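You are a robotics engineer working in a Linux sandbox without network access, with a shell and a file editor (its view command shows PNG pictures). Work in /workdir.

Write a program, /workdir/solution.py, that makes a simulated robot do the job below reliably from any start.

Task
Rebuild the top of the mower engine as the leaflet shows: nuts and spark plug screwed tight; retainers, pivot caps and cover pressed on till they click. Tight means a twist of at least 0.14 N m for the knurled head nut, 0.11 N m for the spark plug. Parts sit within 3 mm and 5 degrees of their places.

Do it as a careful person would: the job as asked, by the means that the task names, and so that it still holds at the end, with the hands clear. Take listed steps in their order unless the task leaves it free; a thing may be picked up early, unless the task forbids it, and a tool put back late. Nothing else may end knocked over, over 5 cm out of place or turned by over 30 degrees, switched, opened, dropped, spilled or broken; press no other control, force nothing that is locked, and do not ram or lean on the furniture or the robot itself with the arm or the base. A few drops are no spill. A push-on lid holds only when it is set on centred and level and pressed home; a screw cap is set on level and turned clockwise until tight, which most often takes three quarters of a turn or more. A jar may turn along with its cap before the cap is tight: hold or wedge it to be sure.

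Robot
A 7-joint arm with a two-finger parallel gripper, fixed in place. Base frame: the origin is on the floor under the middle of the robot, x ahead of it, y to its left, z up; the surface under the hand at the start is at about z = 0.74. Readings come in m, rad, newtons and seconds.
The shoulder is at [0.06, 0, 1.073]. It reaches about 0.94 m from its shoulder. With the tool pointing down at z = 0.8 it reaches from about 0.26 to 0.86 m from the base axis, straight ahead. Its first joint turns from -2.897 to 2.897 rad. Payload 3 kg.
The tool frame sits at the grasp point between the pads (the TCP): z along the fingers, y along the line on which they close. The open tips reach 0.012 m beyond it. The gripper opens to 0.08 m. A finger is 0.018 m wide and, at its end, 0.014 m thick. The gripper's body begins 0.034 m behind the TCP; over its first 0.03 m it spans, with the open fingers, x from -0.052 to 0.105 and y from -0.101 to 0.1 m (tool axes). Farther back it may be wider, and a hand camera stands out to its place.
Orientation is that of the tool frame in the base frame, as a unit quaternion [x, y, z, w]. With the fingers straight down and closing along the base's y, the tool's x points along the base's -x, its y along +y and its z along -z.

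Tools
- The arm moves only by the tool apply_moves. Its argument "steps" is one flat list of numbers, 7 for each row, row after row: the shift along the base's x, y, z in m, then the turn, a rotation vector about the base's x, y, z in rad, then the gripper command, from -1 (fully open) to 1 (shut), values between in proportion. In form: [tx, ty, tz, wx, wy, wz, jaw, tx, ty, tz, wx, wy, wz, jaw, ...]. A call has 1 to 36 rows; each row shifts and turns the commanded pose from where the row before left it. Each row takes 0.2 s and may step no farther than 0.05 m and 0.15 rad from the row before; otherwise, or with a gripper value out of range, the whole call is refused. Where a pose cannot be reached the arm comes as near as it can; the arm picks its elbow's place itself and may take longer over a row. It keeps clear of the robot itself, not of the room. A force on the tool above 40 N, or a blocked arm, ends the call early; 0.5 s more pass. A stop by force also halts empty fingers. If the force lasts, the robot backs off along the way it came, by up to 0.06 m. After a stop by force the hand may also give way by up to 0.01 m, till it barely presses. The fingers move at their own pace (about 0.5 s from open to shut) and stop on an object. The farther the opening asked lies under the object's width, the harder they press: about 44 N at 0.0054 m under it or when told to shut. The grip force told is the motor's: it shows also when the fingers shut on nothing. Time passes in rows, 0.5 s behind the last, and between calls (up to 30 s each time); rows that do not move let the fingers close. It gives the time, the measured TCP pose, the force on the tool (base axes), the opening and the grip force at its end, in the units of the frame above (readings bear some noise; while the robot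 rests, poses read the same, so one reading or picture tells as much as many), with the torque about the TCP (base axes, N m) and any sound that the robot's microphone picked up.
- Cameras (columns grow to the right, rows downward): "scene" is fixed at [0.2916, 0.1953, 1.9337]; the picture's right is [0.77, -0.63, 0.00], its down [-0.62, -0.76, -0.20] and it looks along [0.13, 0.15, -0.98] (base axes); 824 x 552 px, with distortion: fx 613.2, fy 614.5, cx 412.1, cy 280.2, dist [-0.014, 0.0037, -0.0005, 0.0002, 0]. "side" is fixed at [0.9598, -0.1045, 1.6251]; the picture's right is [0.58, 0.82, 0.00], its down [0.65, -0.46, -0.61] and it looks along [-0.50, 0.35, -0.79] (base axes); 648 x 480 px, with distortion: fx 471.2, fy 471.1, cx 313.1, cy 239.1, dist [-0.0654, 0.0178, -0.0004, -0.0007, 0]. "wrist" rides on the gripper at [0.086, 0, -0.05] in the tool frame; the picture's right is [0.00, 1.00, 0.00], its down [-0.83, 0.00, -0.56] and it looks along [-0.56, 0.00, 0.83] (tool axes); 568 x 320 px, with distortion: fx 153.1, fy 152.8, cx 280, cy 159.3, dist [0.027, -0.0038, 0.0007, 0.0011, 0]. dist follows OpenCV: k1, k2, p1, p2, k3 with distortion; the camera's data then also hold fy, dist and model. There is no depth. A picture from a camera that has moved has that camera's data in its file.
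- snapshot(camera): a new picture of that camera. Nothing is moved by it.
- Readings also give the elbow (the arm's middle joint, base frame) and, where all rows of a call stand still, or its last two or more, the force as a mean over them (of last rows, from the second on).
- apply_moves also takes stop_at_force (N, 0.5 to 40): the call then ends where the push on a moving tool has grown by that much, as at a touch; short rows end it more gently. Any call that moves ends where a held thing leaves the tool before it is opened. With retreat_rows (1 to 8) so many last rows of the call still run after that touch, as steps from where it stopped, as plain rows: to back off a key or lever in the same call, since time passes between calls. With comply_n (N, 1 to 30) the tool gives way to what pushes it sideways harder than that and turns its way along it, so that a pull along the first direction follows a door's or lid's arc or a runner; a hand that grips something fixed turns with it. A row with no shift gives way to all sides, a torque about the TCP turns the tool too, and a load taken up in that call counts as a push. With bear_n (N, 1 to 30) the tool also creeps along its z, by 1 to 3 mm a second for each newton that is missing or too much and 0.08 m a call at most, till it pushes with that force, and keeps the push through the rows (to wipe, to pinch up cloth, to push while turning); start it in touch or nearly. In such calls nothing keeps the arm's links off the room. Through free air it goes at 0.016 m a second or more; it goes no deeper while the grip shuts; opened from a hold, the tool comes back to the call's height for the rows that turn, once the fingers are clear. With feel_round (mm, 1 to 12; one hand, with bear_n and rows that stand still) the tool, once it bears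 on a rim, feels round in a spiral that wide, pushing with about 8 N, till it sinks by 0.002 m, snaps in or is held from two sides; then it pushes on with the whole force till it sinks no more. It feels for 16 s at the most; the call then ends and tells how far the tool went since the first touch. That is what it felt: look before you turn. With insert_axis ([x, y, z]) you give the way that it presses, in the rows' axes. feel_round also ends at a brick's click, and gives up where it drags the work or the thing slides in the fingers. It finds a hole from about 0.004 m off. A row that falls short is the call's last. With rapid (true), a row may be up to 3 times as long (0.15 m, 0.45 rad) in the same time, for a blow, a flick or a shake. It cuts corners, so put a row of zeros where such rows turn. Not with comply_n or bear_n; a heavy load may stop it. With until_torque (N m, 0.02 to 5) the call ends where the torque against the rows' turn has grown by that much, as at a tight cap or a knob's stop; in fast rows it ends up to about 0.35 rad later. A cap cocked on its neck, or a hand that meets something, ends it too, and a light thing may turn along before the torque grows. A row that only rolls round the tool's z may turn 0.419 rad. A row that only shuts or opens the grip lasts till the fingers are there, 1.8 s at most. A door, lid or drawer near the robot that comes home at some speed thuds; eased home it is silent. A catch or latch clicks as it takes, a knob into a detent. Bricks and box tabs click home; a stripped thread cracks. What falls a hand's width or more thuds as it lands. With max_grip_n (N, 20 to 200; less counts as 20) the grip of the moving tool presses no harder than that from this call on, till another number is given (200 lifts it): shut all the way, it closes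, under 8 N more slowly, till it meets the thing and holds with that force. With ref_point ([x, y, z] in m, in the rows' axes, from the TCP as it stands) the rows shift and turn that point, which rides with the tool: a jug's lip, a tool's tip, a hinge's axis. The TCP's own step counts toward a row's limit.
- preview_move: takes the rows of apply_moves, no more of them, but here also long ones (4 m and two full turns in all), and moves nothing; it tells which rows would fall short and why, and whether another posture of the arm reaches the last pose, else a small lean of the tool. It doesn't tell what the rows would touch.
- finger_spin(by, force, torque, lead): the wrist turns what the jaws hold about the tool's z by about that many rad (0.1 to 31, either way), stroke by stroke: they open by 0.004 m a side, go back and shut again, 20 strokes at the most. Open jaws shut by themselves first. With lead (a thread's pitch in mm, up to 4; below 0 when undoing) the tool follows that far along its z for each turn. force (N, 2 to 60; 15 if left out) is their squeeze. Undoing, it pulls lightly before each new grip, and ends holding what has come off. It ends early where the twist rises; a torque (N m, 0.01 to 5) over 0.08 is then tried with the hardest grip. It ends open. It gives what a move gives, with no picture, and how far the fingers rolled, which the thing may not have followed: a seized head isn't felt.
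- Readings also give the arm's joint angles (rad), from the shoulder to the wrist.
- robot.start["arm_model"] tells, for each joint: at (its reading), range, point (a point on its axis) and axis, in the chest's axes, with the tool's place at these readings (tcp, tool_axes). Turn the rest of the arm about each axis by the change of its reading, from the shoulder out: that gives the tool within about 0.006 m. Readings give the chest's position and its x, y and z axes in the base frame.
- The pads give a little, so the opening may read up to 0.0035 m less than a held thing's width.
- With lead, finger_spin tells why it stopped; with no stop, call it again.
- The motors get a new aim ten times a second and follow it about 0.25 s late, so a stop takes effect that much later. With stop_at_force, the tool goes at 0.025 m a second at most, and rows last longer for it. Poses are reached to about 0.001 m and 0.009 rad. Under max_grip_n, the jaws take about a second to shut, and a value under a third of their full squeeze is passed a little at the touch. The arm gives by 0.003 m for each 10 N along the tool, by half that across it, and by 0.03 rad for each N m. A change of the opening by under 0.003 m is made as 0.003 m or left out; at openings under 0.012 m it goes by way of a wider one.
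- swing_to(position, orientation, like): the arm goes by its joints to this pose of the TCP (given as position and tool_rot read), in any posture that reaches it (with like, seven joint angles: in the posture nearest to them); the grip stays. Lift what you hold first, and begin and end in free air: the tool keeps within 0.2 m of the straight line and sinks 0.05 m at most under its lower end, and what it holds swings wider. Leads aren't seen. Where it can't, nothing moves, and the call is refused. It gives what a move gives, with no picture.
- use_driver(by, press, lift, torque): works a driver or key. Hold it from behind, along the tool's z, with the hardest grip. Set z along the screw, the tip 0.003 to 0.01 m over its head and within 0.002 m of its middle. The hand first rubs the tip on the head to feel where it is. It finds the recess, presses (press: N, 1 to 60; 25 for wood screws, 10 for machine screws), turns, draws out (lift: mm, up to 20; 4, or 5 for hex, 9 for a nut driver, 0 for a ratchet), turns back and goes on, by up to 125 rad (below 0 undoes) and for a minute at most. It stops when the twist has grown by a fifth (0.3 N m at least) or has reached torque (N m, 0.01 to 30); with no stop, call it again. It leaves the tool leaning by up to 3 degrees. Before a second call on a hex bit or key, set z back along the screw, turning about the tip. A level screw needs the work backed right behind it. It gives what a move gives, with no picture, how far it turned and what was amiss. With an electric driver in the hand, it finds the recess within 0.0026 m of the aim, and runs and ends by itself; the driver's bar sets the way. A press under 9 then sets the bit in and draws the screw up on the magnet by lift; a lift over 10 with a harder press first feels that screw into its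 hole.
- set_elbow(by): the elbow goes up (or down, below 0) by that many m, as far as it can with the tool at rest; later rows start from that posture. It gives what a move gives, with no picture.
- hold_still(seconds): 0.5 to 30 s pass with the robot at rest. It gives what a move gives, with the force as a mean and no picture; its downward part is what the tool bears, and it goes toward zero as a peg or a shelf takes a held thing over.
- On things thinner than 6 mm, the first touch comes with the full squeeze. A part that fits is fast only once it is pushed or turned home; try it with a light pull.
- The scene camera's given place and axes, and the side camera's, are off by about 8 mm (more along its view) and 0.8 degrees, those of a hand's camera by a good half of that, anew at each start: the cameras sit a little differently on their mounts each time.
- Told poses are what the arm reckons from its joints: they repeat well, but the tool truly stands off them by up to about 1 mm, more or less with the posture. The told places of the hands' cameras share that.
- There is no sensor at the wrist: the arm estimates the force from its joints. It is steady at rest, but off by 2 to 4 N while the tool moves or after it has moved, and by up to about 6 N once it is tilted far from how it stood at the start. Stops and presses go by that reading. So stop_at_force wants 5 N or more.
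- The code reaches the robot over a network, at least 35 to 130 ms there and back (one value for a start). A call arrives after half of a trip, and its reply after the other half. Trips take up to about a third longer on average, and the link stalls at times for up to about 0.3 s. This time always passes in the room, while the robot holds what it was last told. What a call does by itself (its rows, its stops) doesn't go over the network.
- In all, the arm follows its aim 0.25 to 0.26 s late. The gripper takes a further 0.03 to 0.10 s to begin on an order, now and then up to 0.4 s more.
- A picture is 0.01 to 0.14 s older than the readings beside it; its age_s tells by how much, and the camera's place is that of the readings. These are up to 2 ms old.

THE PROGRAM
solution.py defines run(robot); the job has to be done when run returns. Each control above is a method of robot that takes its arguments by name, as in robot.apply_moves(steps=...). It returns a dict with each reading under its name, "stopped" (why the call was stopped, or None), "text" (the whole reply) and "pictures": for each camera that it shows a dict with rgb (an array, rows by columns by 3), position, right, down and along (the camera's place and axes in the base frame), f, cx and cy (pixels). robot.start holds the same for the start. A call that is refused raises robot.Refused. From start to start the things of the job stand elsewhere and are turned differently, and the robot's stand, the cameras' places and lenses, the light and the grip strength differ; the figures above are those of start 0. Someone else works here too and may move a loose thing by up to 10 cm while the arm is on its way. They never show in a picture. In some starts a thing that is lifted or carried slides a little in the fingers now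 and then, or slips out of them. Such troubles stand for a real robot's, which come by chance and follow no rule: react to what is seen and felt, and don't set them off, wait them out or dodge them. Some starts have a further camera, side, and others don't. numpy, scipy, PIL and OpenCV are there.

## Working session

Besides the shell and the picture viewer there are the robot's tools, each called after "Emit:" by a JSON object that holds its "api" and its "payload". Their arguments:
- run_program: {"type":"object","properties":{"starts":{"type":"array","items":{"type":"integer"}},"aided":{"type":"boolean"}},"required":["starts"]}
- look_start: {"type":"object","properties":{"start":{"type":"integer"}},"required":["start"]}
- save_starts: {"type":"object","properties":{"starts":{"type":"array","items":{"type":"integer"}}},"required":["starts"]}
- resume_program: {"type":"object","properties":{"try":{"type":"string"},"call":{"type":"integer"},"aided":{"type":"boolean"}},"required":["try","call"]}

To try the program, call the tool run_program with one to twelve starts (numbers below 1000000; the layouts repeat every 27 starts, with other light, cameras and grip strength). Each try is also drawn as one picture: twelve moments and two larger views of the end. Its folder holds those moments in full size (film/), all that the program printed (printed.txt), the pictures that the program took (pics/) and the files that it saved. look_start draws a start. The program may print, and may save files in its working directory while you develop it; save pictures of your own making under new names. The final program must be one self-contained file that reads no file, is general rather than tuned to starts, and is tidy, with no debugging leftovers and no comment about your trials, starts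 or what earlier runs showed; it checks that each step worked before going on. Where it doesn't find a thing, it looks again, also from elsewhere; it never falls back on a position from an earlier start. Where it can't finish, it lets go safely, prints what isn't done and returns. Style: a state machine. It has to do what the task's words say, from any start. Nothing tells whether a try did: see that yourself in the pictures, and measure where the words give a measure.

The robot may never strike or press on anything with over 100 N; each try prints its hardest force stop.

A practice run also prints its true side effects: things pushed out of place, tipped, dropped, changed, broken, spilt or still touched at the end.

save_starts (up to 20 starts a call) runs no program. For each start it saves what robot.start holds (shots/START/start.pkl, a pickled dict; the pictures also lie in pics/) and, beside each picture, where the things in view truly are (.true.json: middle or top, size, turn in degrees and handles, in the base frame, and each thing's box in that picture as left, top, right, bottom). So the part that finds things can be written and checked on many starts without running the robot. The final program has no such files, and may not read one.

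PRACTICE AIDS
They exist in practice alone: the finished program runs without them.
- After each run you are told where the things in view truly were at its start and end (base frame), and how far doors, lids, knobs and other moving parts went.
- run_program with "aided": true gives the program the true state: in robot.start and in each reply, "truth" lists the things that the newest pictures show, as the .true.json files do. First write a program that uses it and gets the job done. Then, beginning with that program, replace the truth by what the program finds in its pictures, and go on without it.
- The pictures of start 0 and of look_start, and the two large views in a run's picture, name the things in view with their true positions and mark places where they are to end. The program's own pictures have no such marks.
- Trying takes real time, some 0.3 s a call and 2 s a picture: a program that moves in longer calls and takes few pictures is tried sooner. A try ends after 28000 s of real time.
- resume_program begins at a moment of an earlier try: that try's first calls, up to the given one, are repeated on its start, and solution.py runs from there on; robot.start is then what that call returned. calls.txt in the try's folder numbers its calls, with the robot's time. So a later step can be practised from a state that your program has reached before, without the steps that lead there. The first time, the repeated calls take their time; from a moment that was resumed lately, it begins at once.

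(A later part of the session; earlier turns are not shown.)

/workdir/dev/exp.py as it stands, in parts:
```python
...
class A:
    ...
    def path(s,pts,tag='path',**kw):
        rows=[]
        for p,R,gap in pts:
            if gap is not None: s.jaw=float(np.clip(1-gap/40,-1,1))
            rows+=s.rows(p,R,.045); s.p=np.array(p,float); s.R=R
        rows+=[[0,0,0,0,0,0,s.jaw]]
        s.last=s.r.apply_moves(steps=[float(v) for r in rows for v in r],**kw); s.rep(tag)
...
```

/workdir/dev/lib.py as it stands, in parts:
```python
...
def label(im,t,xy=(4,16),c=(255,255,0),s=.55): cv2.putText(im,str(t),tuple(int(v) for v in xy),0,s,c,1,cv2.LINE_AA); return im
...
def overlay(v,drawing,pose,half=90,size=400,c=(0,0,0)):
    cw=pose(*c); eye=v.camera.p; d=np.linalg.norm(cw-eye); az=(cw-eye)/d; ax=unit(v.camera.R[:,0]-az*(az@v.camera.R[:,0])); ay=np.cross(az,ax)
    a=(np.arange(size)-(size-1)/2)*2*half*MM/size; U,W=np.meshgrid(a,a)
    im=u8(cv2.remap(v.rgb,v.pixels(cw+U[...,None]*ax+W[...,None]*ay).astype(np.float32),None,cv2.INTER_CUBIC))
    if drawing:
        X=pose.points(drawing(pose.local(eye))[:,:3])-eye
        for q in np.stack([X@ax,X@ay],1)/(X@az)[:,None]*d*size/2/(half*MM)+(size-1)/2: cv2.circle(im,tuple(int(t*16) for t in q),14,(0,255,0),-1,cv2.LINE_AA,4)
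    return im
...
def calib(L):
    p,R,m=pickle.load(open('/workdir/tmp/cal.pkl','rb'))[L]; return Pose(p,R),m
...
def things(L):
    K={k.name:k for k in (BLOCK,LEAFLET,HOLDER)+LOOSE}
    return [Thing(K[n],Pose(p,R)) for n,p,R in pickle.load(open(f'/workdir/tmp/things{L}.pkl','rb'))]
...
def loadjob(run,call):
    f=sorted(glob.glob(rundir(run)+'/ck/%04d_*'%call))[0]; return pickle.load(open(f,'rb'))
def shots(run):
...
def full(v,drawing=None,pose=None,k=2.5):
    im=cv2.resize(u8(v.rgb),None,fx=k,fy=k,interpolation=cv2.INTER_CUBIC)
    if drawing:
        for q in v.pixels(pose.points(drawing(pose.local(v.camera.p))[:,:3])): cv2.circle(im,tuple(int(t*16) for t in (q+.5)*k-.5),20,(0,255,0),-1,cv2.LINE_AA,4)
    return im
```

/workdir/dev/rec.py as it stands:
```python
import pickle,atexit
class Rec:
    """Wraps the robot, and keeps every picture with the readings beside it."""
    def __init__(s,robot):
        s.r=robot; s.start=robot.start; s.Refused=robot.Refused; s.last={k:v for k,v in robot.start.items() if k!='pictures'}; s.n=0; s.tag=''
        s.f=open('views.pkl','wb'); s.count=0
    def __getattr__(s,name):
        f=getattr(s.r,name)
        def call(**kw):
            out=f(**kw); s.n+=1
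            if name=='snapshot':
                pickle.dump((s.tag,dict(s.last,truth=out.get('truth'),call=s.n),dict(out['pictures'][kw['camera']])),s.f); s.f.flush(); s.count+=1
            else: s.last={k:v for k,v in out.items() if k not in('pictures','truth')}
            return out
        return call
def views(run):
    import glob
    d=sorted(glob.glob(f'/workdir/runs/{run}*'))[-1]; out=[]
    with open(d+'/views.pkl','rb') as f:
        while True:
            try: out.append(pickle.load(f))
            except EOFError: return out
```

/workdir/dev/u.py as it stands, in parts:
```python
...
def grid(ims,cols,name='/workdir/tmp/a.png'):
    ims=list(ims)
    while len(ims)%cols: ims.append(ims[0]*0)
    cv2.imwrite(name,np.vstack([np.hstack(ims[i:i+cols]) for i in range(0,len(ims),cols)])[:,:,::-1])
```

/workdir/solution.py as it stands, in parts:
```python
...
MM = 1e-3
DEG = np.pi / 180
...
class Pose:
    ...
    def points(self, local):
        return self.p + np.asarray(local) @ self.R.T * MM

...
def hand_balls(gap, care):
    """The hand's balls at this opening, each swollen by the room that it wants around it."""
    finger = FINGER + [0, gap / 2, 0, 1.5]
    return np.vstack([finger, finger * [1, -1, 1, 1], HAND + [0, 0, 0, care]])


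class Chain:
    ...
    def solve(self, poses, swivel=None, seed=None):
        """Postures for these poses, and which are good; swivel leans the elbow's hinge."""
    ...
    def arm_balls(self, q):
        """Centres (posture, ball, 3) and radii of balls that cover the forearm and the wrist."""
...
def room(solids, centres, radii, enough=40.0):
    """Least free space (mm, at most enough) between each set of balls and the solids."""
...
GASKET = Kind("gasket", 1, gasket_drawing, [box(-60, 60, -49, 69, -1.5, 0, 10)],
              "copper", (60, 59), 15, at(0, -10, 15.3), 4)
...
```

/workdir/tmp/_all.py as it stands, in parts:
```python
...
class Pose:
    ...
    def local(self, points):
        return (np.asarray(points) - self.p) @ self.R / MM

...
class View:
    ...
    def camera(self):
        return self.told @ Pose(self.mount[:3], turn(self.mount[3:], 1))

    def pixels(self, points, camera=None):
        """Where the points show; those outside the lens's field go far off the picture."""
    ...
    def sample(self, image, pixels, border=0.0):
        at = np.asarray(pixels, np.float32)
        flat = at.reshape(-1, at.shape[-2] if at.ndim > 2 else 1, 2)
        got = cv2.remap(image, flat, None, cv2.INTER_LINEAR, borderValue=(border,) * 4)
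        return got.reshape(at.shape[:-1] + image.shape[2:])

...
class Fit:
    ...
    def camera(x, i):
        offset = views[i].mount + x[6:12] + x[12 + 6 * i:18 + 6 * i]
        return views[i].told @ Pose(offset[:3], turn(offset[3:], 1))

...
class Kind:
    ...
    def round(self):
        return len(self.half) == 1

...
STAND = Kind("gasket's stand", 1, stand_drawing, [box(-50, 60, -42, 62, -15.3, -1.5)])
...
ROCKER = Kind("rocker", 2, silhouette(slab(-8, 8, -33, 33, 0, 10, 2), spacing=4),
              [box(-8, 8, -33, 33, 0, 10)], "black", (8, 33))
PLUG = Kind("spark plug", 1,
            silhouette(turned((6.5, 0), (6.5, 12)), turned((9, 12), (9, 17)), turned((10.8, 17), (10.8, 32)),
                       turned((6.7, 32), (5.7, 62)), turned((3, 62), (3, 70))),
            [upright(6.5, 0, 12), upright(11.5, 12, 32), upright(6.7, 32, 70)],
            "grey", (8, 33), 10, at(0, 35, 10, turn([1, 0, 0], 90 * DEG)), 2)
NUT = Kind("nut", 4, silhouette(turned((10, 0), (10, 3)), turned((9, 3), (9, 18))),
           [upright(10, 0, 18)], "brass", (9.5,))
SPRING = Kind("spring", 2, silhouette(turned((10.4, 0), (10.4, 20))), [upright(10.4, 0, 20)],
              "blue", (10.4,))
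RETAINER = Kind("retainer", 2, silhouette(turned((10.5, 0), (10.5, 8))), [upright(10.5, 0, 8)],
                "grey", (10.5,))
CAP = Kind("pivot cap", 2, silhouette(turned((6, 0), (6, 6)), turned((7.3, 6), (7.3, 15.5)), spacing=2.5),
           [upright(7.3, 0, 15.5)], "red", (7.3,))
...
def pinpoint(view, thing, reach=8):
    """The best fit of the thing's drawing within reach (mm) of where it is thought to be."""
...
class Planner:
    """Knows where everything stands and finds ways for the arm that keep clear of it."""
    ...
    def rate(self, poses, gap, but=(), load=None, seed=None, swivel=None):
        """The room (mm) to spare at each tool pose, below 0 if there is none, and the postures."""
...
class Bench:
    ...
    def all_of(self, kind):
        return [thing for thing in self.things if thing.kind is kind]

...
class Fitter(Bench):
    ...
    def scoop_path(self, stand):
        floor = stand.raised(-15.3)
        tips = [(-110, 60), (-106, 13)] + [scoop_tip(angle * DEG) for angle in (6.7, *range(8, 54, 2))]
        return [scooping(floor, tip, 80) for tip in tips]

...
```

```bash
cd /workdir; for s in 0 2 4; do echo "--- $s"; cut -c1-200 runs/045_start$s/notes.txt | head -24; done; echo; tail -12 runs/045_start3/notes.txt | cut -c1-250
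```

```text
--- 0
[1 v0 t0] == LOCATE gasket cpu=0.01 wall=0.37
[13 v6 t19] == SURVEY gasket cpu=0.53 wall=6.9
[37 v13 t54] == PREPARE gasket cpu=12.6 wall=40.2
[37 v13 t54] relocate head at=(-179.7,-95.3,-126.0)
[37 v13 t54] slow cpu=12.1 effort=33
[41 v14 t78] sight head match=0.79 seen=1.00 share=0.77 moved=0.34
[48 v14 t87] grip head gap=60.1 force=43.7 miss=(-0.30,0.00,0.01) cost=0.00
[56 v14 t104] relocate cover at=(-470.7,79.4,-160.0)
[60 v15 t113] sight cover match=0.98 seen=1.00 share=0.79 moved=0.43
[66 v15 t121] grip cover gap=20.5 force=43.5 miss=(-0.40,-0.00,0.09) cost=15.0
[76 v15 t141] relocate rocker at=(-369.3,-162.0,-160.0)
[80 v16 t149] sight rocker match=0.08 seen=1.00 share=0.00 moved=11.4
[84 v18 t156] sight rocker match=0.44 seen=1.00 share=0.75 moved=8.9
[88 v20 t164] sight rocker match=0.44 seen=1.00 share=0.73 moved=6.6
[92 v22 t171] sight rocker match=0.44 seen=1.00 share=0.75 moved=6.7
[96 v24 t178] sight rocker match=0.51 seen=1.00 share=0.81 moved=0.18
[104 v24 t188] grip rocker gap=15.2 force=44.0 miss=(0.25,-0.00,0.31) cost=0.00
[114 v24 t207] relocate rocker at=(-169.8,180.3,-160.0)
[118 v25 t216] sight rocker match=0.59 seen=1.00 share=0.64 moved=1.73
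[123 v25 t222] grip rocker gap=14.9 force=44.4 miss=(0.26,-0.00,-0.19) cost=22.7
[131 v25 t239] relocate spark plug at=(114.5,-121.1,-150.0)
[135 v26 t248] sight spark plug match=0.60 seen=1.00 share=0.42 moved=3.1
[141 v26 t256] grip spark plug gap=12.5 force=44.1 miss=(0.02,0.00,0.19) cost=29.3
[151 v26 t275] relocate nut at=(26.4,-164.4,-160.0)
--- 2
[1 v0 t0] == LOCATE gasket cpu=0.01 wall=0.36
[17 v6 t24] == SURVEY gasket cpu=0.56 wall=7.9
[41 v13 t62] slow cpu=11.8 effort=5
[73 v22 t123] == PREPARE gasket cpu=27.3 wall=69.7
[73 v22 t123] relocate head at=(-177.8,-104.9,-126.0)
[73 v22 t123] slow cpu=14.3 effort=33
[77 v23 t144] sight head match=0.74 seen=1.00 share=0.79 moved=0.95
[81 v23 t150] grip head gap=60.0 force=35.7 miss=(-0.11,0.00,-0.41) cost=0.00
[89 v23 t168] relocate cover at=(-399.1,-97.8,-160.0)
[93 v24 t176] sight cover match=0.96 seen=0.94 share=0.85 moved=0.93
[100 v24 t186] grip cover gap=67.0 force=35.0 miss=(-0.46,0.00,0.09) cost=0.00
[106 v24 t196] relocate rocker at=(-428.2,97.1,-160.0)
[110 v25 t203] sight rocker match=0.50 seen=1.00 share=0.51 moved=0.28
[112 v25 t207] !! {'stopped': 'stopped in row 9: the force on the tool passed its limit at 40 N (the readings are from after the stop); the commanded pose is now the measured one', 'stopped in row 9':
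[112 v25 t207] == RECOVER gasket cpu=28.5 wall=93.7
[112 v25 t207] == FINISH gasket cpu=28.5 wall=93.7
--- 4
[1 v0 t0] == LOCATE gasket cpu=0.01 wall=0.41
[15 v6 t23] == SURVEY gasket cpu=0.59 wall=8.0
[41 v13 t61] == PREPARE gasket cpu=12.8 wall=42.2
[41 v13 t61] relocate head at=(-206.3,-100.9,-126.0)
[41 v13 t61] slow cpu=12.1 effort=33
[45 v14 t81] sight head match=0.80 seen=0.97 share=0.87 moved=0.48
[51 v14 t89] grip head gap=59.8 force=40.1 miss=(0.14,0.00,0.01) cost=0.00
[61 v14 t110] relocate cover at=(-436.3,-107.4,-160.0)
[65 v15 t119] sight cover match=1.00 seen=1.00 share=0.86 moved=0.61
[70 v15 t126] grip cover gap=67.1 force=40.1 miss=(-0.32,0.00,0.21) cost=0.00
[78 v15 t137] relocate rocker at=(-405.3,73.7,-160.0)
[82 v16 t146] sight rocker match=0.60 seen=1.00 share=0.77 moved=0.50
[86 v16 t151] grip rocker gap=15.1 force=39.4 miss=(-0.02,-0.00,-0.19) cost=0.00
[94 v16 t167] relocate rocker at=(-316.4,-108.2,-160.0)
[98 v17 t176] sight rocker match=0.54 seen=1.00 share=0.71 moved=0.90
[104 v17 t184] grip rocker gap=65.3 force=40.0 miss=(-0.78,-0.00,0.21) cost=10.0
[112 v17 t196] relocate spark plug at=(-59.3,182.3,-150.0)
[116 v18 t204] sight spark plug match=0.77 seen=1.00 share=0.56 moved=0.53
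[122 v18 t212] grip spark plug gap=21.8 force=40.0 miss=(-0.09,0.00,-0.07) cost=20.0
[131 v18 t230] relocate nut at=(148.6,162.5,-160.0)
[133 v19 t233] sight nut match=0.67 seen=1.00 share=0.95 moved=1.62
[138 v19 t240] grip nut gap=16.9 force=39.5 miss=(0.21,-0.00,0.26) cost=5.0
[144 v19 t249] relocate nut at=(146.6,-108.0,-160.0)
[148 v20 t257] sight nut match=0.85 seen=1.00 share=0.92 moved=3.2

[128 v26 t224] inspect head match=0.61 seen=1.00 at=(-1.02,-0.41,0.00) yaw=0.44 share=0.71
[128 v26 t224] head match=0.62 seen=1.00 at=(-1.00,-0.42,35.6) yaw=0.21
[128 v26 t224] == FETCH nut cpu=16.3 wall=97.0
[132 v27 t231] sight nut match=0.88 seen=1.00 share=0.95 moved=1.93
[138 v27 t239] grip nut gap=16.0 force=43.1 miss=(-0.40,0.00,0.06) cost=0.00
[139 v27 t241] == MOUNT nut cpu=16.5 wall=101.9
[143 v28 t248] load nut match=1.00 seen=0.42 shift=(-2.3,0.06,-0.00)
[147 v28 t253] lower above=7.0 off=0.48 force=(0.20,2.6,1.20)
[150 v28 t261] pull risen=0.00 force=(6.3,7.2,-5.3)
[164 v28 t294] !! {'stopped': 'stopped in row 12: the force on the tool passed its limit at 40 N (the readings are from after the stop); the commanded pose is now the measured one', 'stopped in row 12': 'the force on the tool passed its limit at 40 N
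[164 v28 t294] == RECOVER nut cpu=16.7 wall=134.7
[164 v28 t294] == FINISH nut cpu=16.7 wall=134.7
```

```bash
cd /workdir; awk '$1>=146' runs/045_start3/trace.txt | cut -c1-190; tail -4 runs/045_start2/trace.txt | cut -c1-500; cat > tmp/t.py <<'EOF'
import sys; sys.path.insert(0,'/workdir/dev')
from lib import *
job=loadjob('045_start0',37); job.chain.effort=0
stand,=job.all_of(STAND); path=job.scoop_path(stand.pose)
print(Planner(job.chain,job.level,[],10).rate(path,80,swivel=0.)[0].round(0))
print(Planner(job.chain,job.level,[],6).rate(path,80,swivel=0.)[0].round(0))
print(Planner(job.chain,job.level,[],6).rate(path,80,swivel=0.)[1][[0,2,-1]].round(2))
EOF
python tmp/t.py
```

```text
146 apply_moves n3  t251.7 p[0.4375, 0.5078, 0.9649] F[0.6, 1.8, -0.1] T[-0.1, 0.16, 0.02] g0.016 42.8 q[0.867, 0.365, 0.07, 1.855, -0.03, 0.925, -2.182] 
147 apply_moves n7 {'stop_at_force': 5} t252.9 p[0.4383, 0.5079, 0.9594] F[0.2, 2.6, 1.2] T[-0.23, 0.07, 0.07] g0.016 43.4 q[0.866, 0.374, 0.072, 1.859, -0.031, 0.913, -2.18] {'stopped': "st
148 apply_moves n21  t257.7 p[0.4395, 0.5089, 0.9589] F[4.6, 4.7, 2.2] T[-0.08, 0.05, 0.04] g0.016 43.3 q[1.103, 0.38, -0.188, 1.859, 0.087, 0.908, -0.335] 
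149 apply_moves n3  t258.9 p[0.4395, 0.5088, 0.9589] F[6.0, 6.5, -0.2] T[-0.12, 0.16, 0.07] g0.016 42.7 q[1.103, 0.38, -0.188, 1.859, 0.087, 0.906, -0.335] 
150 apply_moves n6  t260.6 p[0.4395, 0.5089, 0.9589] F[6.3, 7.2, -5.3] T[0.01, 0.01, 0.05] g0.016 42.8 q[1.103, 0.379, -0.188, 1.861, 0.086, 0.906, -0.335] 
151 apply_moves n6  t262.4 p[0.4395, 0.5089, 0.9589] F[4.8, 5.5, -1.1] T[-0.02, 0.01, 0.04] g0.016 42.7 q[1.101, 0.379, -0.187, 1.859, 0.086, 0.906, -0.335] 
152 apply_moves n1  t263.8 p[0.4395, 0.5089, 0.9588] F[-0.9, 1.5, 0.7] T[-0.04, 0.04, 0.04] g0.024 0.2 q[1.101, 0.38, -0.187, 1.857, 0.087, 0.908, -0.333] 
153 apply_moves n3  t264.9 p[0.4395, 0.5089, 0.9589] F[-0.9, 1.6, 0.7] T[-0.05, 0.03, 0.05] g0.024 0.1 q[1.101, 0.38, -0.187, 1.857, 0.087, 0.908, -0.333] 
154 apply_moves n13  t268.3 p[0.4391, 0.5077, 0.958] F[0.6, -1.7, 0.6] T[-0.11, 0.09, -0.03] g0.0172 43.0 q[1.098, 0.382, -0.183, 1.855, 0.082, 0.916, -0.337] 
155 apply_moves n1  t269.6 p[0.4387, 0.5088, 0.9584] F[-0.8, 1.7, 1.0] T[-0.04, 0.08, -0.02] g0.024 0.1 q[1.1, 0.384, -0.183, 1.854, 0.082, 0.916, -0.335] 
156 apply_moves n13  t273.2 p[0.4389, 0.5078, 0.9582] F[-3.6, -3.4, 0.6] T[-0.18, -0.17, -0.03] g0.016 42.6 q[1.089, 0.38, -0.175, 1.859, 0.079, 0.909, -0.335] 
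157 apply_moves n1  t274.9 p[0.439, 0.5077, 0.9584] F[0.1, 1.1, 0.0] T[-0.1, -0.03, -0.06] g0.0242 0.1 q[1.091, 0.379, -0.175, 1.861, 0.077, 0.909, -0.333] 
158 apply_moves n13  t278.8 p[0.4389, 0.508, 0.9582] F[-0.8, -3.8, 2.0] T[-0.22, 0.29, 0.03] g0.017 42.6 q[1.084, 0.38, -0.169, 1.857, 0.08, 0.911, -0.335] 
159 apply_moves n1  t280.1 p[0.4388, 0.5081, 0.9584] F[1.4, 1.1, 1.3] T[-0.07, 0.36, -0.04] g0.024 0.1 q[1.086, 0.38, -0.169, 1.859, 0.079, 0.911, -0.333] 
160 apply_moves n13  t283.9 p[0.439, 0.5082, 0.9581] F[-2.1, -4.3, 1.9] T[-0.24, 0.02, 0.04] g0.016 42.8 q[1.072, 0.38, -0.155, 1.859, 0.073, 0.908, -0.33] 
161 apply_moves n1  t285.6 p[0.439, 0.5083, 0.9584] F[-0.1, 1.2, 1.5] T[-0.09, 0.11, 0.03] g0.024 0.1 q[1.073, 0.379, -0.155, 1.861, 0.07, 0.906, -0.328] 
162 apply_moves n13  t289.4 p[0.4394, 0.5083, 0.9582] F[-3.4, -3.3, 1.9] T[-0.24, 0.01, 0.0] g0.016 42.8 q[1.061, 0.382, -0.143, 1.852, 0.066, 0.915, -0.326] 
163 apply_moves n1  t290.7 p[0.4396, 0.5082, 0.9584] F[1.0, 1.6, 0.5] T[-0.25, 0.06, 0.0] g0.0242 0.5 q[1.061, 0.382, -0.143, 1.854, 0.066, 0.913, -0.326] 
164 apply_moves n13  t294.2 p[0.4394, 0.5069, 0.9581] F[-1.0, 0.6, 0.2] T[0.07, 0.03, -0.01] g0.017 42.8 q[0.948, 0.375, -0.021, 1.857, 0.007, 0.915, -0.908] {'stopped': 'stopped in row 12: 
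108 swing_to n0  t200.2 p[0.6589, 0.3622, 1.0783] F[-0.7, -1.2, 0.1] T[-0.27, -0.09, 0.0] g0.08 0.0 q[0.572, 0.325, 0.003, 1.696, -0.216, 0.86, 0.667] 
109 apply_moves n12  t203.1 p[0.767, 0.4289, 0.8015] F[-0.9, -1.4, -0.1] T[0.03, 0.01, -0.1] g0.08 0.2 q[0.574, 1.161, -0.016, 1.004, -0.22, 0.717, 0.693] 
111 apply_moves n3  t204.4 p[0.7729, 0.4286, 0.7828] F[-0.5, -1.5, 0.0] T[-0.07, -0.09, 0.18] g0.08 0.0 q[0.572, 1.243, -0.019, 0.895, -0.215, 0.75, 0.689] 
112 apply_moves n9 {'stop_at_force': 8} t206.7 p[0.7814, 0.4275, 0.7542] F[0.5, -1.0, -0.3] T[0.06, 0.16, 0.17] g0.08 0.0 q[0.564, 1.382, -0.016, 0.714, -0.204, 0.785, 0.672] {'stopped': 'stopped in row 9: the force on the tool passed its limit at 40 N (the readings are from after the stop); the commanded pose is now the measured one', 'stopped in row 9': 'the force on the tool passed its limit at 40 N (the readings are from after the stop); the commanded pose is now the measured one'}
[-99. -99.  40.  40.  40.  40.  40.  40.  40.  40.  40.  40.  40.  40.
  40.  40.  40.  40.  40.  40.  40.  40.  40.  40.  40.  40.]
[-99. -99.  40.  40.  40.  40.  40.  40.  40.  40.  40.  40.  40.  40.
  40.  40.  40.  40.  40.  40.  40.  40.  40.  40.  40.  40.]
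[[ 1.4   1.36 -0.    0.5  -0.53  1.69  0.66]
 [ 1.36  1.28 -0.    0.77 -0.54  1.51  0.72]
 [ 1.3   0.97 -0.    1.12 -0.57  1.45  0.71]]
```

```bash
cd /workdir; grep -l finger_spin runs/0*/solution.py; ls runs/045_start2/film; tail -3 runs/045_start2/calls.txt
```

```text
runs/017_start3/solution.py
runs/018_start3/solution.py
runs/019_start3/solution.py
00_0s.png
01_14s.png
02_33s.png
03_49s.png
04_62s.png
05_81s.png
06_99s.png
07_111s.png
08_139s.png
09_159s.png
10_186s.png
11_207s.png
110 203.2 s snapshot
111 204.4 s apply_moves
112 206.7 s apply_moves
```

View /workdir/runs/045_start2/film.png

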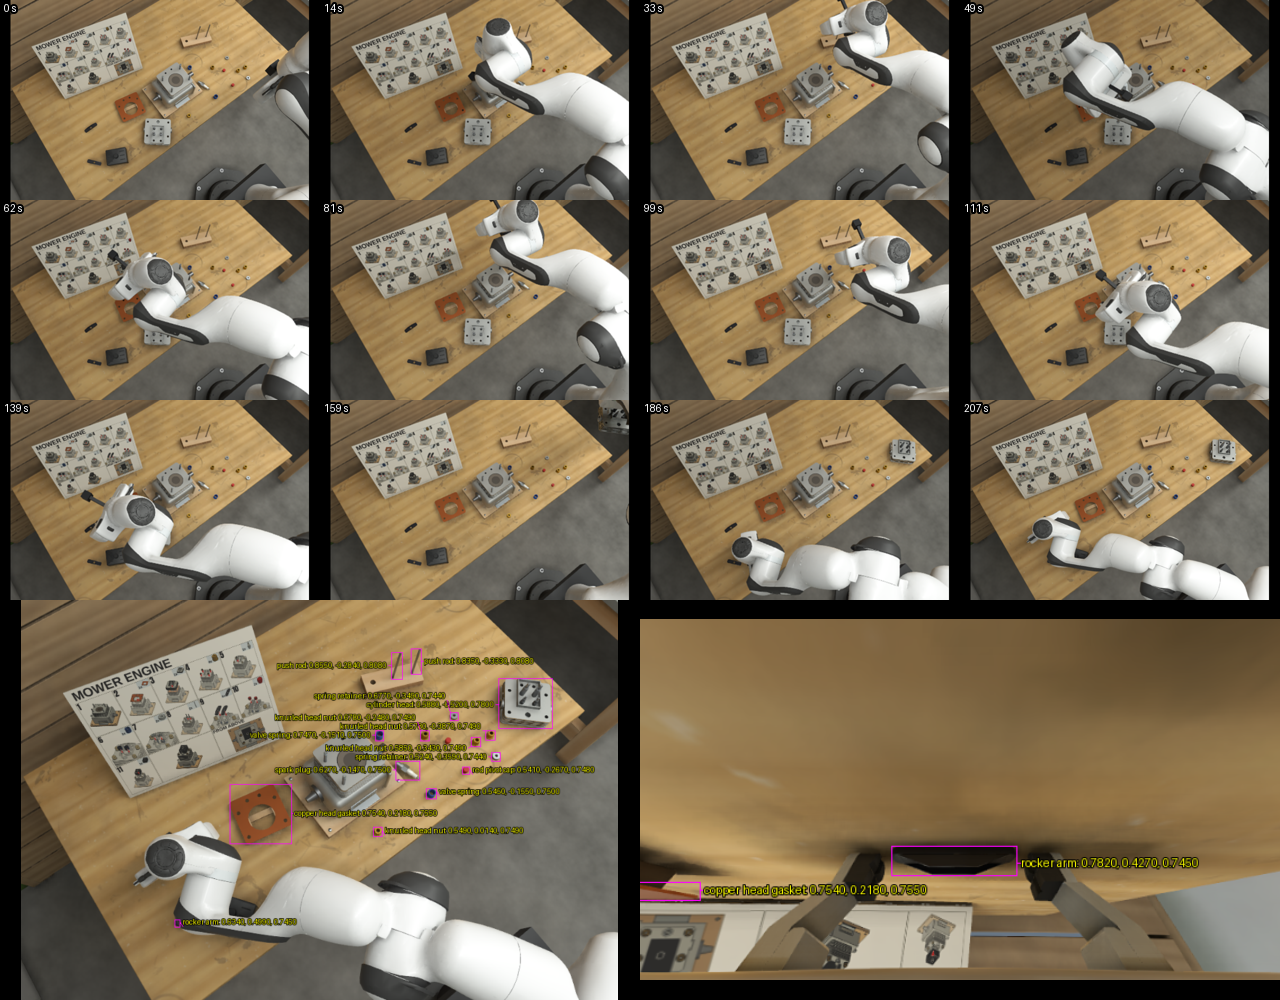

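```bash
cd /workdir; cat > tmp/t.py <<'EOF'
import sys; sys.path.insert(0,'/workdir/dev')
from lib import *
job=loadjob('045_start2',112); job.chain.effort=0
p=job.arm.pose; print(p.p,p.R.round(2), 'pitch',np.arccos(-p.R[2,2])/DEG, job.level)
for pt in [(104,21,-37),(104,-21,-37),(9,40,12),(-9,40,12),(9,-54,12),(-9,54,12),(9,54,12),(-9,-54,12)]: print(pt,((p(*pt)[2]-job.level)/MM).round(1))
for t in job.things:
    d=room(t.solids,p.points(hand_balls(80,0)[:,:3])[None],hand_balls(80,0)[:,3],200.)
    c,r=job.chain.arm_balls(job.arm.joints[None]); print(t.kind.name,d.round(0),room(t.solids,c,r,200.).round(0)) if d<150 else 0
print(job.chain.low.round(2),job.chain.high.round(2))
for L in range(27):
    deck,m=calib(L); T=things(L); g=[t for t in T if t.kind is GASKET][0]
    path=job.scoop_path(g.pose); out=[]
    for sw in (0,.45,-.45):
        q,good=job.chain.solve(path,sw); out.append((q[[0,1,2,-1],3].round(2)))
    print(L,*out[:1], q[:,4:].min(0).round(1), q[:,4:].max(0).round(1))
EOF
python tmp/t.py; grep -n -B3 -A12 finger_spin runs/019_start3/solution.py | tail -40; cat runs/019_start3/printed.txt | cut -c1-220 | head -30
```

```text
[0.7814 0.4275 0.7542] [[-0.95 -0.02  0.31]
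 [-0.02  1.    0.01]
 [-0.31  0.   -0.95]] pitch 17.946125235584443 0.7380875005613443
(104, 21, -37) 19.3
(104, -21, -37) 19.2
(9, 40, 12) 2.0
(-9, 40, 12) 7.5
(9, -54, 12) 1.8
(-9, 54, 12) 7.5
(9, 54, 12) 2.0
(-9, -54, 12) 7.4
gasket's stand [62.] [154.]
gasket [53.] [149.]
rocker [4.] [166.]
rocker [57.] [118.]
cover [16.] [56.]
[-2.86 -1.73 -2.86  0.1  -2.86 -0.58 -3.65] [2.86 1.73 2.86 3.04 2.86 3.12 2.08]
0 [0.51 0.56 0.76 1.11] [-0.1  1.4  0.5] [-0.1  1.7  0.6]
1 [0.2  0.2  0.2  0.64] [0.  1.8 0.8] [0.1 2.  0.9]
2 [0.2  0.2  0.2  0.46] [-0.1  1.6  0.6] [-0.   1.8  0.7]
3 [1.05 1.02 1.13 1.33] [-0.1  1.2  0.5] [-0.1  1.4  0.6]
4 [0.2  0.2  0.69 1.17] [0.  1.5 0.8] [0.1 1.9 0.9]
5 [1.1  1.07 1.16 1.34] [-0.2  1.2  0.4] [-0.1  1.3  0.5]
6 [1.29 1.27 1.34 1.49] [-0.2  1.1  0.4] [-0.1  1.2  0.5]
7 [0.2  0.2  0.38 1.06] [-0.   1.6  0.7] [0.  1.9 0.8]
8 [0.2 0.2 0.2 0.2] [0.1 2.  1.1] [0.2 2.1 1.1]
9 [2.05 2.03 2.07 2.19] [-0.2  0.8  0.5] [-0.1  0.9  0.6]
10 [2.09 2.07 2.11 2.22] [-0.2  0.7  0.5] [-0.1  0.9  0.6]
11 [0.93 0.88 0.97 1.16] [-0.2  1.2  0.3] [-0.2  1.3  0.4]
12 [0.2 0.2 0.2 0.2] [-0.1  1.7  0.6] [-0.   1.8  0.7]
13 [0.2 0.2 0.2 0.2] [-0.   1.8  0.6] [-0.   1.9  0.7]
14 [0.2  0.2  0.2  0.93] [-0.1  1.5  0.6] [-0.   1.8  0.7]
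15 [1.21 1.19 1.3  1.5 ] [-0.1  1.2  0.6] [-0.1  1.4  0.7]
16 [0.74 0.67 0.87 1.14] [-0.2  1.3  0.4] [-0.1  1.5  0.5]
17 [1.   0.96 1.06 1.25] [-0.2  1.2  0.4] [-0.1  1.3  0.5]
18 [0.2  0.21 0.39 0.98] [-0.1  1.5  0.6] [-0.   1.8  0.7]
19 [1.38 1.37 1.48 1.68] [-0.   1.3  0.7] [0.  1.4 0.8]
20 [1.26 1.23 1.29 1.44] [-0.2  1.1  0.4] [-0.1  1.2  0.5]
21 [0.81 0.79 1.02 1.31] [-0.   1.4  0.7] [0.  1.6 0.8]
22 [1.25 1.24 1.36 1.58] [-0.   1.3  0.7] [0.  1.4 0.8]
23 [0.54 0.57 0.8  1.16] [-0.1  1.4  0.6] [-0.   1.7  0.7]
24 [1.11 1.07 1.14 1.28] [-0.2  1.1  0.3] [-0.2  1.2  0.4]
25 [0.2  0.2  0.2  0.72] [0.1 1.8 0.9] [0.1 2.  1. ]
26 [1.33 1.29 1.31 1.41] [-0.2  0.9  0.2] [-0.2  1.   0.4]
2-from exp import *
3-def run(robot):
4-    a=A(robot); t=time.time()
5:    a.call('finger_spin',by=31,lead=1.5,torque=.2); a.snap('spun'); print(a.last['text'][-300:])
6-    print(a.last['joint angles'],a.R.as_euler('zyx',degrees=True))
7-    a.move(a.p,tool(D(100)))
8-    a.grip(max_grip_n=200); a.call('hold_still',seconds=.5)
9-    for k in range(14):
10-        a.move(a.p,Rot.from_euler('z',-.015)*a.R,still=2,tag='turn')
11-    a.snap('end')
1 finger_spin [0.3922, 0.4605, 0.9581] [-0.4 -0.5  0.8] [ -22   25 2340] F [-0.2, 2.0, 0.8] T [-0.22, 0.29, -0.06] gap 0.0462 0.1 t 282.9 the force on the tool passed its limit at 40 N (the readings {'stops so far': '1, 
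      stops so far: 1, the hardest at 40 N | stopped: the force on the tool passed its limit at 40 N (the readings are from after the stop); the commanded pose is now the measured one | fingers rolled: 5.934 | strokes: 3
n: [-0.0002, 0.0001, 1.073]
chest axes: [[1.0, 0.0, 0.0], [0.0, 1.0, 0.0], [0.0, 0.0, 1.0]]
stops so far: 1, the hardest at 40 N
stopped: the force on the tool passed its limit at 40 N (the readings are from after the stop); the commanded pose is now the measured one
fingers rolled: 5.934
strokes: 3
[0.515, 0.22, 0.447, 2.119, -0.154, 0.836, -0.243] [105.53220436   0.69347547 179.08750948]
3 move [0.3926, 0.4602, 0.9583] [ 0.4 -0.3  0.2] [ 3  0 -3] F [0.1, 0.9, 0.6] T [0.1, 0.09, -0.08] gap 0.0168 43.0 t 284.5  {'stops so far': '1, the hardest at 40 N'}
      stops so far: 1, the hardest at 40 N
4 grip [0.3926, 0.4602, 0.9584] [ 0.4 -0.3  0.3] [ 4 -1 -3] F [0.1, 1.2, 0.4] T [0.11, 0.05, -0.1] gap 0.0168 43.3 t 285.3  {'stops so far': '1, the hardest at 40 N'}
      stops so far: 1, the hardest at 40 N
5 hold_still [0.3926, 0.4602, 0.9584] [ 0.4 -0.3  0.3] [ 4 -1 -3] F [-0.6, 0.7, 0.9] T [0.1, 0.07, -0.09] gap 0.0168 43.2 t 286.4  {'stops so far': '1, the hardest at 40 N'}
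      stops so far: 1, the hardest at 40 N
6 turn [0.3925, 0.4602, 0.9584] [-0.1  0.   0. ] [1 2 3] F [-1.2, 0.2, 0.2] T [0.15, -0.05, -0.11] gap 0.0168 42.3 t 287.5  {'stops so far': '1, the hardest at 40 N'}
      stops so far: 1, the hardest at 40 N
7 turn [0.3925, 0.4602, 0.9584] [-0.1  0.   0. ] [1 2 0] F [-0.5, 0.5, 0.2] T [0.15, 0.17, -0.06] gap 0.0168 43.3 t 288.7  {'stops so far': '1, the hardest at 40 N'}
      stops so far: 1, the hardest at 40 N
8 turn [0.3925, 0.4602, 0.9584] [-0.1  0.   0. ] [ 1  2 -2] F [-0.2, 0.9, 0.3] T [0.15, 0.18, -0.07] gap 0.0168 43.4 t 289.9  {'stops so far': '1, the hardest at 40 N'}
      stops so far: 1, the hardest at 40 N
9 turn [0.3925, 0.4602, 0.9584] [-0.1  0.   0. ] [ 1  1 -1] F [0.1, 1.0, 0.2] T [0.14, 0.18, -0.04] gap 0.0168 43.1 t 291.1  {'stops so far': '1, the hardest at 40 N'}
      stops so far: 1, the hardest at 40 N
10 turn [0.3925, 0.4602, 0.9584] [-0.1  0.   0. ] [ 1  1 -3] F [0.2, 0.5, 0.7] T [0.18, 0.14, -0.05] gap 0.0168 43.3 t 292.2  {'stops so far': '1, the hardest at 40 N'}
      stops so far: 1, the hardest at 40 N
11 turn [0.3924, 0.4602, 0.9583] [-0.2  0.  -0.1] [ 1  1 -3] F [-0.3, 0.5, 0.7] T [0.14, 0.11, 0.0] gap 0.0168 43.0 t 293.4  {'stops so far': '1, the hardest at 40 N'}
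      stops so far: 1, the hardest at 40 N
12 turn [0.3924, 0.4602, 0.9583] [-0.2  0.  -0.1] [ 1  1 -2] F [-0.3, 0.6, 0.4] T [0.12, 0.1, 0.01] gap 0.0168 42.8 t 294.6  {'stops so far': '1, the hardest at 40 N'}
      stops so far: 1, the hardest at 40 N
13 turn [0.3924, 0.4602, 0.9583] [-0.2  0.  -0.1] [ 1  1 -2] F [-0.6, 0.4, 0.8] T [0.07, 0.05, 0.05] gap 0.0168 43.2 t 295.7  {'stops so far': '1, the hardest at 40 N'}
```

```bash
cd /workdir; tail -n +25 runs/045_start0/notes.txt | cut -c1-330; tail -3 runs/045_start0/trace.txt | cut -c1-300;  tail -n +25 runs/045_start4/notes.txt | cut -c1-200; cat > tmp/t.py <<'EOF'
import sys; sys.path.insert(0,'/workdir/dev')
from lib import *
V=shots('045_start0'); ims=[]
for k in (16,18,24,25,26):
    v=V[k]; ims.append(label(full(v,k=1.1),f'{k} {v.tag}'))
V4=shots('045_start4')
for v in V4[-3:]: ims.append(label(full(v,k=1.1),f's4 {v.call} {v.tag}'))
grid(ims,2)
EOF
python tmp/t.py
```

```text
[155 v27 t283] sight nut match=0.70 seen=1.00 share=0.88 moved=2.1
[163 v27 t293] grip nut gap=17.2 force=43.9 miss=(-0.15,-0.00,0.11) cost=0.00
[171 v27 t309] relocate nut at=(362.3,-55.1,-160.0)
[175 v28 t317] sight nut match=0.62 seen=1.00 share=0.97 moved=1.59
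[181 v28 t326] grip nut gap=17.2 force=43.7 miss=(-0.48,-0.00,-0.36) cost=10.0
[189 v28 t341] relocate nut at=(208.5,-88.6,-160.0)
[193 v29 t350] sight nut match=0.81 seen=1.00 share=0.98 moved=1.05
[198 v29 t357] grip nut gap=16.2 force=44.2 miss=(-0.11,-0.00,-0.41) cost=5.0
[204 v29 t369] relocate nut at=(362.3,-136.4,-160.0)
[208 v30 t378] sight nut match=0.81 seen=1.00 share=0.96 moved=2.3
[214 v30 t386] grip nut gap=16.2 force=44.1 miss=(-0.19,-0.00,-0.09) cost=0.00
[220 v30 t396] relocate spring at=(203.3,-12.5,-160.0)
[224 v31 t404] sight spring match=0.44 seen=1.00 share=0.91 moved=0.30
[230 v33 t418] sight spring match=0.26 seen=1.00 share=0.73 moved=3.3
[234 v35 t423] sight spring match=0.48 seen=1.00 share=0.92 moved=0.24
[238 v35 t429] grip spring gap=19.1 force=44.2 miss=(-0.12,-0.00,0.30) cost=5.0
[247 v35 t447] relocate spring at=(429.6,1.42,-160.0)
[251 v36 t456] sight spring match=0.46 seen=1.00 share=0.90 moved=0.45
[257 v36 t463] grip spring gap=19.1 force=44.2 miss=(-0.41,-0.00,0.31) cost=0.00
[263 v36 t473] relocate pivot cap at=(178.6,111.2,-160.0)
[267 v37 t481] sight pivot cap match=0.79 seen=1.00 share=0.95 moved=0.33
[272 v37 t488] grip pivot cap gap=13.9 force=43.8 miss=(-0.10,0.00,0.20) cost=5.0
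[282 v37 t507] relocate pivot cap at=(171.4,-90.3,-160.0)
[284 v38 t510] sight pivot cap match=0.70 seen=1.00 share=0.99 moved=2.3
[290 v38 t518] grip pivot cap gap=13.9 force=43.9 miss=(-0.29,-0.00,-0.19) cost=0.00
[298 v38 t535] relocate retainer at=(358.9,47.4,-160.0)
[302 v39 t543] sight retainer match=0.70 seen=1.00 share=0.79 moved=0.72
[306 v39 t549] grip retainer gap=18.2 force=43.7 miss=(-0.10,0.00,-0.43) cost=5.0
[307 v39 t551] !! {'stopped': 'stopped in row 6: the held thing left the tool; the commanded pose is now the measured one', 'stopped in row 6': 'the held thing left the tool; the commanded pose is now the measured one'}
[307 v39 t551] == RECOVER gasket cpu=20.7 wall=203.0
[307 v39 t551] == FINISH gasket cpu=20.7 wall=203.0
305 apply_moves n3  t548.2 p[0.7742, 0.1959, 0.7554] F[-1.4, 0.8, 2.2] T[0.1, -0.17, 0.02] g0.0297 0.0 q[0.276, 1.182, 0.003, 0.972, -0.049, 1.164, -0.225] 
306 apply_moves n1  t549.1 p[0.7742, 0.1959, 0.7553] F[-1.7, 1.0, 2.1] T[0.08, -0.19, 0.03] g0.0182 43.7 q[0.276, 1.182, 0.003, 0.972, -0.049, 1.164, -0.223] 
307 apply_moves n6  t550.6 p[0.7818, 0.2007, 0.8052] F[-1.2, 1.8, 1.6] T[-0.06, -0.24, 0.0] g0.0 34.3 q[0.281, 1.121, 0.002, 0.951, -0.052, 1.237, -0.22] {'stopped': 'stopped in row 6: the held thing left the tool; the commanded pose is now the measured one', 'stopped in row 6': 'the held thing left
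[154 v20 t265] grip nut gap=16.1 force=40.1 miss=(-0.39,-0.00,0.11) cost=0.00
[162 v20 t281] relocate nut at=(259.7,-147.0,-160.0)
[166 v21 t289] sight nut match=0.74 seen=1.00 share=0.87 moved=3.2
[172 v21 t296] grip nut gap=16.1 force=40.2 miss=(-0.25,0.00,0.31) cost=0.00
[182 v21 t315] relocate nut at=(365.8,-104.6,-160.0)
[186 v22 t323] sight nut match=0.70 seen=1.00 share=0.85 moved=2.9
[193 v22 t332] grip nut gap=17.2 force=40.3 miss=(0.36,0.00,-0.19) cost=0.00
[199 v22 t341] relocate spring at=(44.1,-111.4,-160.0)
[203 v23 t348] sight spring match=0.36 seen=1.00 share=0.87 moved=1.59
[207 v24 t355] == RECOVER gasket cpu=17.1 wall=138.2
[207 v24 t355] == FINISH gasket cpu=17.1 wall=138.2
```

View /workdir/tmp/a.png

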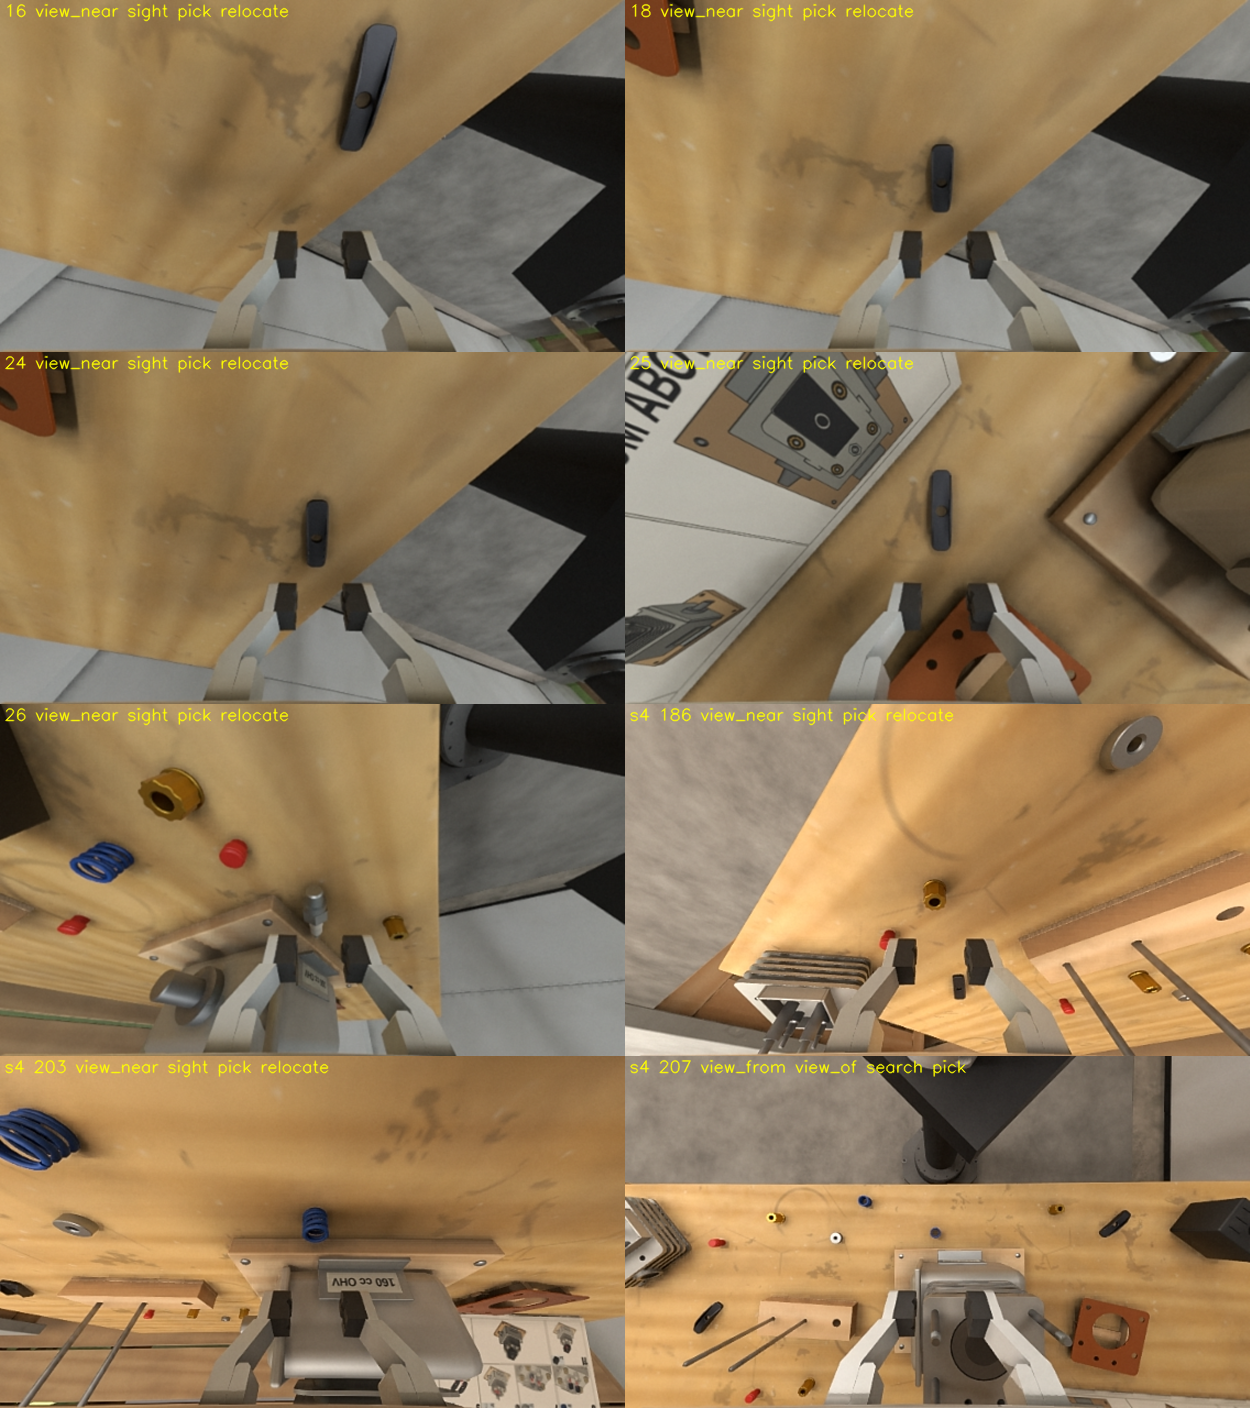

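```bash
cd /workdir; cat > tmp/t.py <<'EOF'
import sys; sys.path.insert(0,'/workdir/dev')
from lib import *
rows={}
for run in ('045_start0','045_start4','045_start2','045_start3'):
    for v in shots(run):
        if 'sight' not in v.tag: continue
        for t in v.things:
            if t.kind in (SPRING,RETAINER,CAP,NUT,ROCKER,PLUG) and t not in v.mounted:
                c=t.pose(z=8); px=v.pixels(c[None]); d=np.linalg.norm(c-v.camera.p)
                if v.sample(v.open,px)[0]>.99 and 40<px[0,0]<520 and 25<px[0,1]<200: rows.setdefault(t.kind.name,[]).append((v.camera.local(c)[2],v,t))
ims=[]
for k in ('spring','retainer','pivot cap','rocker'):
    for d,v,t in sorted(rows[k],key=lambda r:r[0])[:5]:
        f=pinpoint(v,t)
        ims.append(label(overlay(v,t.kind.drawing,f.pose,42 if k=='rocker' else 22,280,(0,0,6)),f'{d:.0f} m{f.match:.2f}'))
grid(ims,5)
EOF
python tmp/t.py
```

```text
(no output)
```

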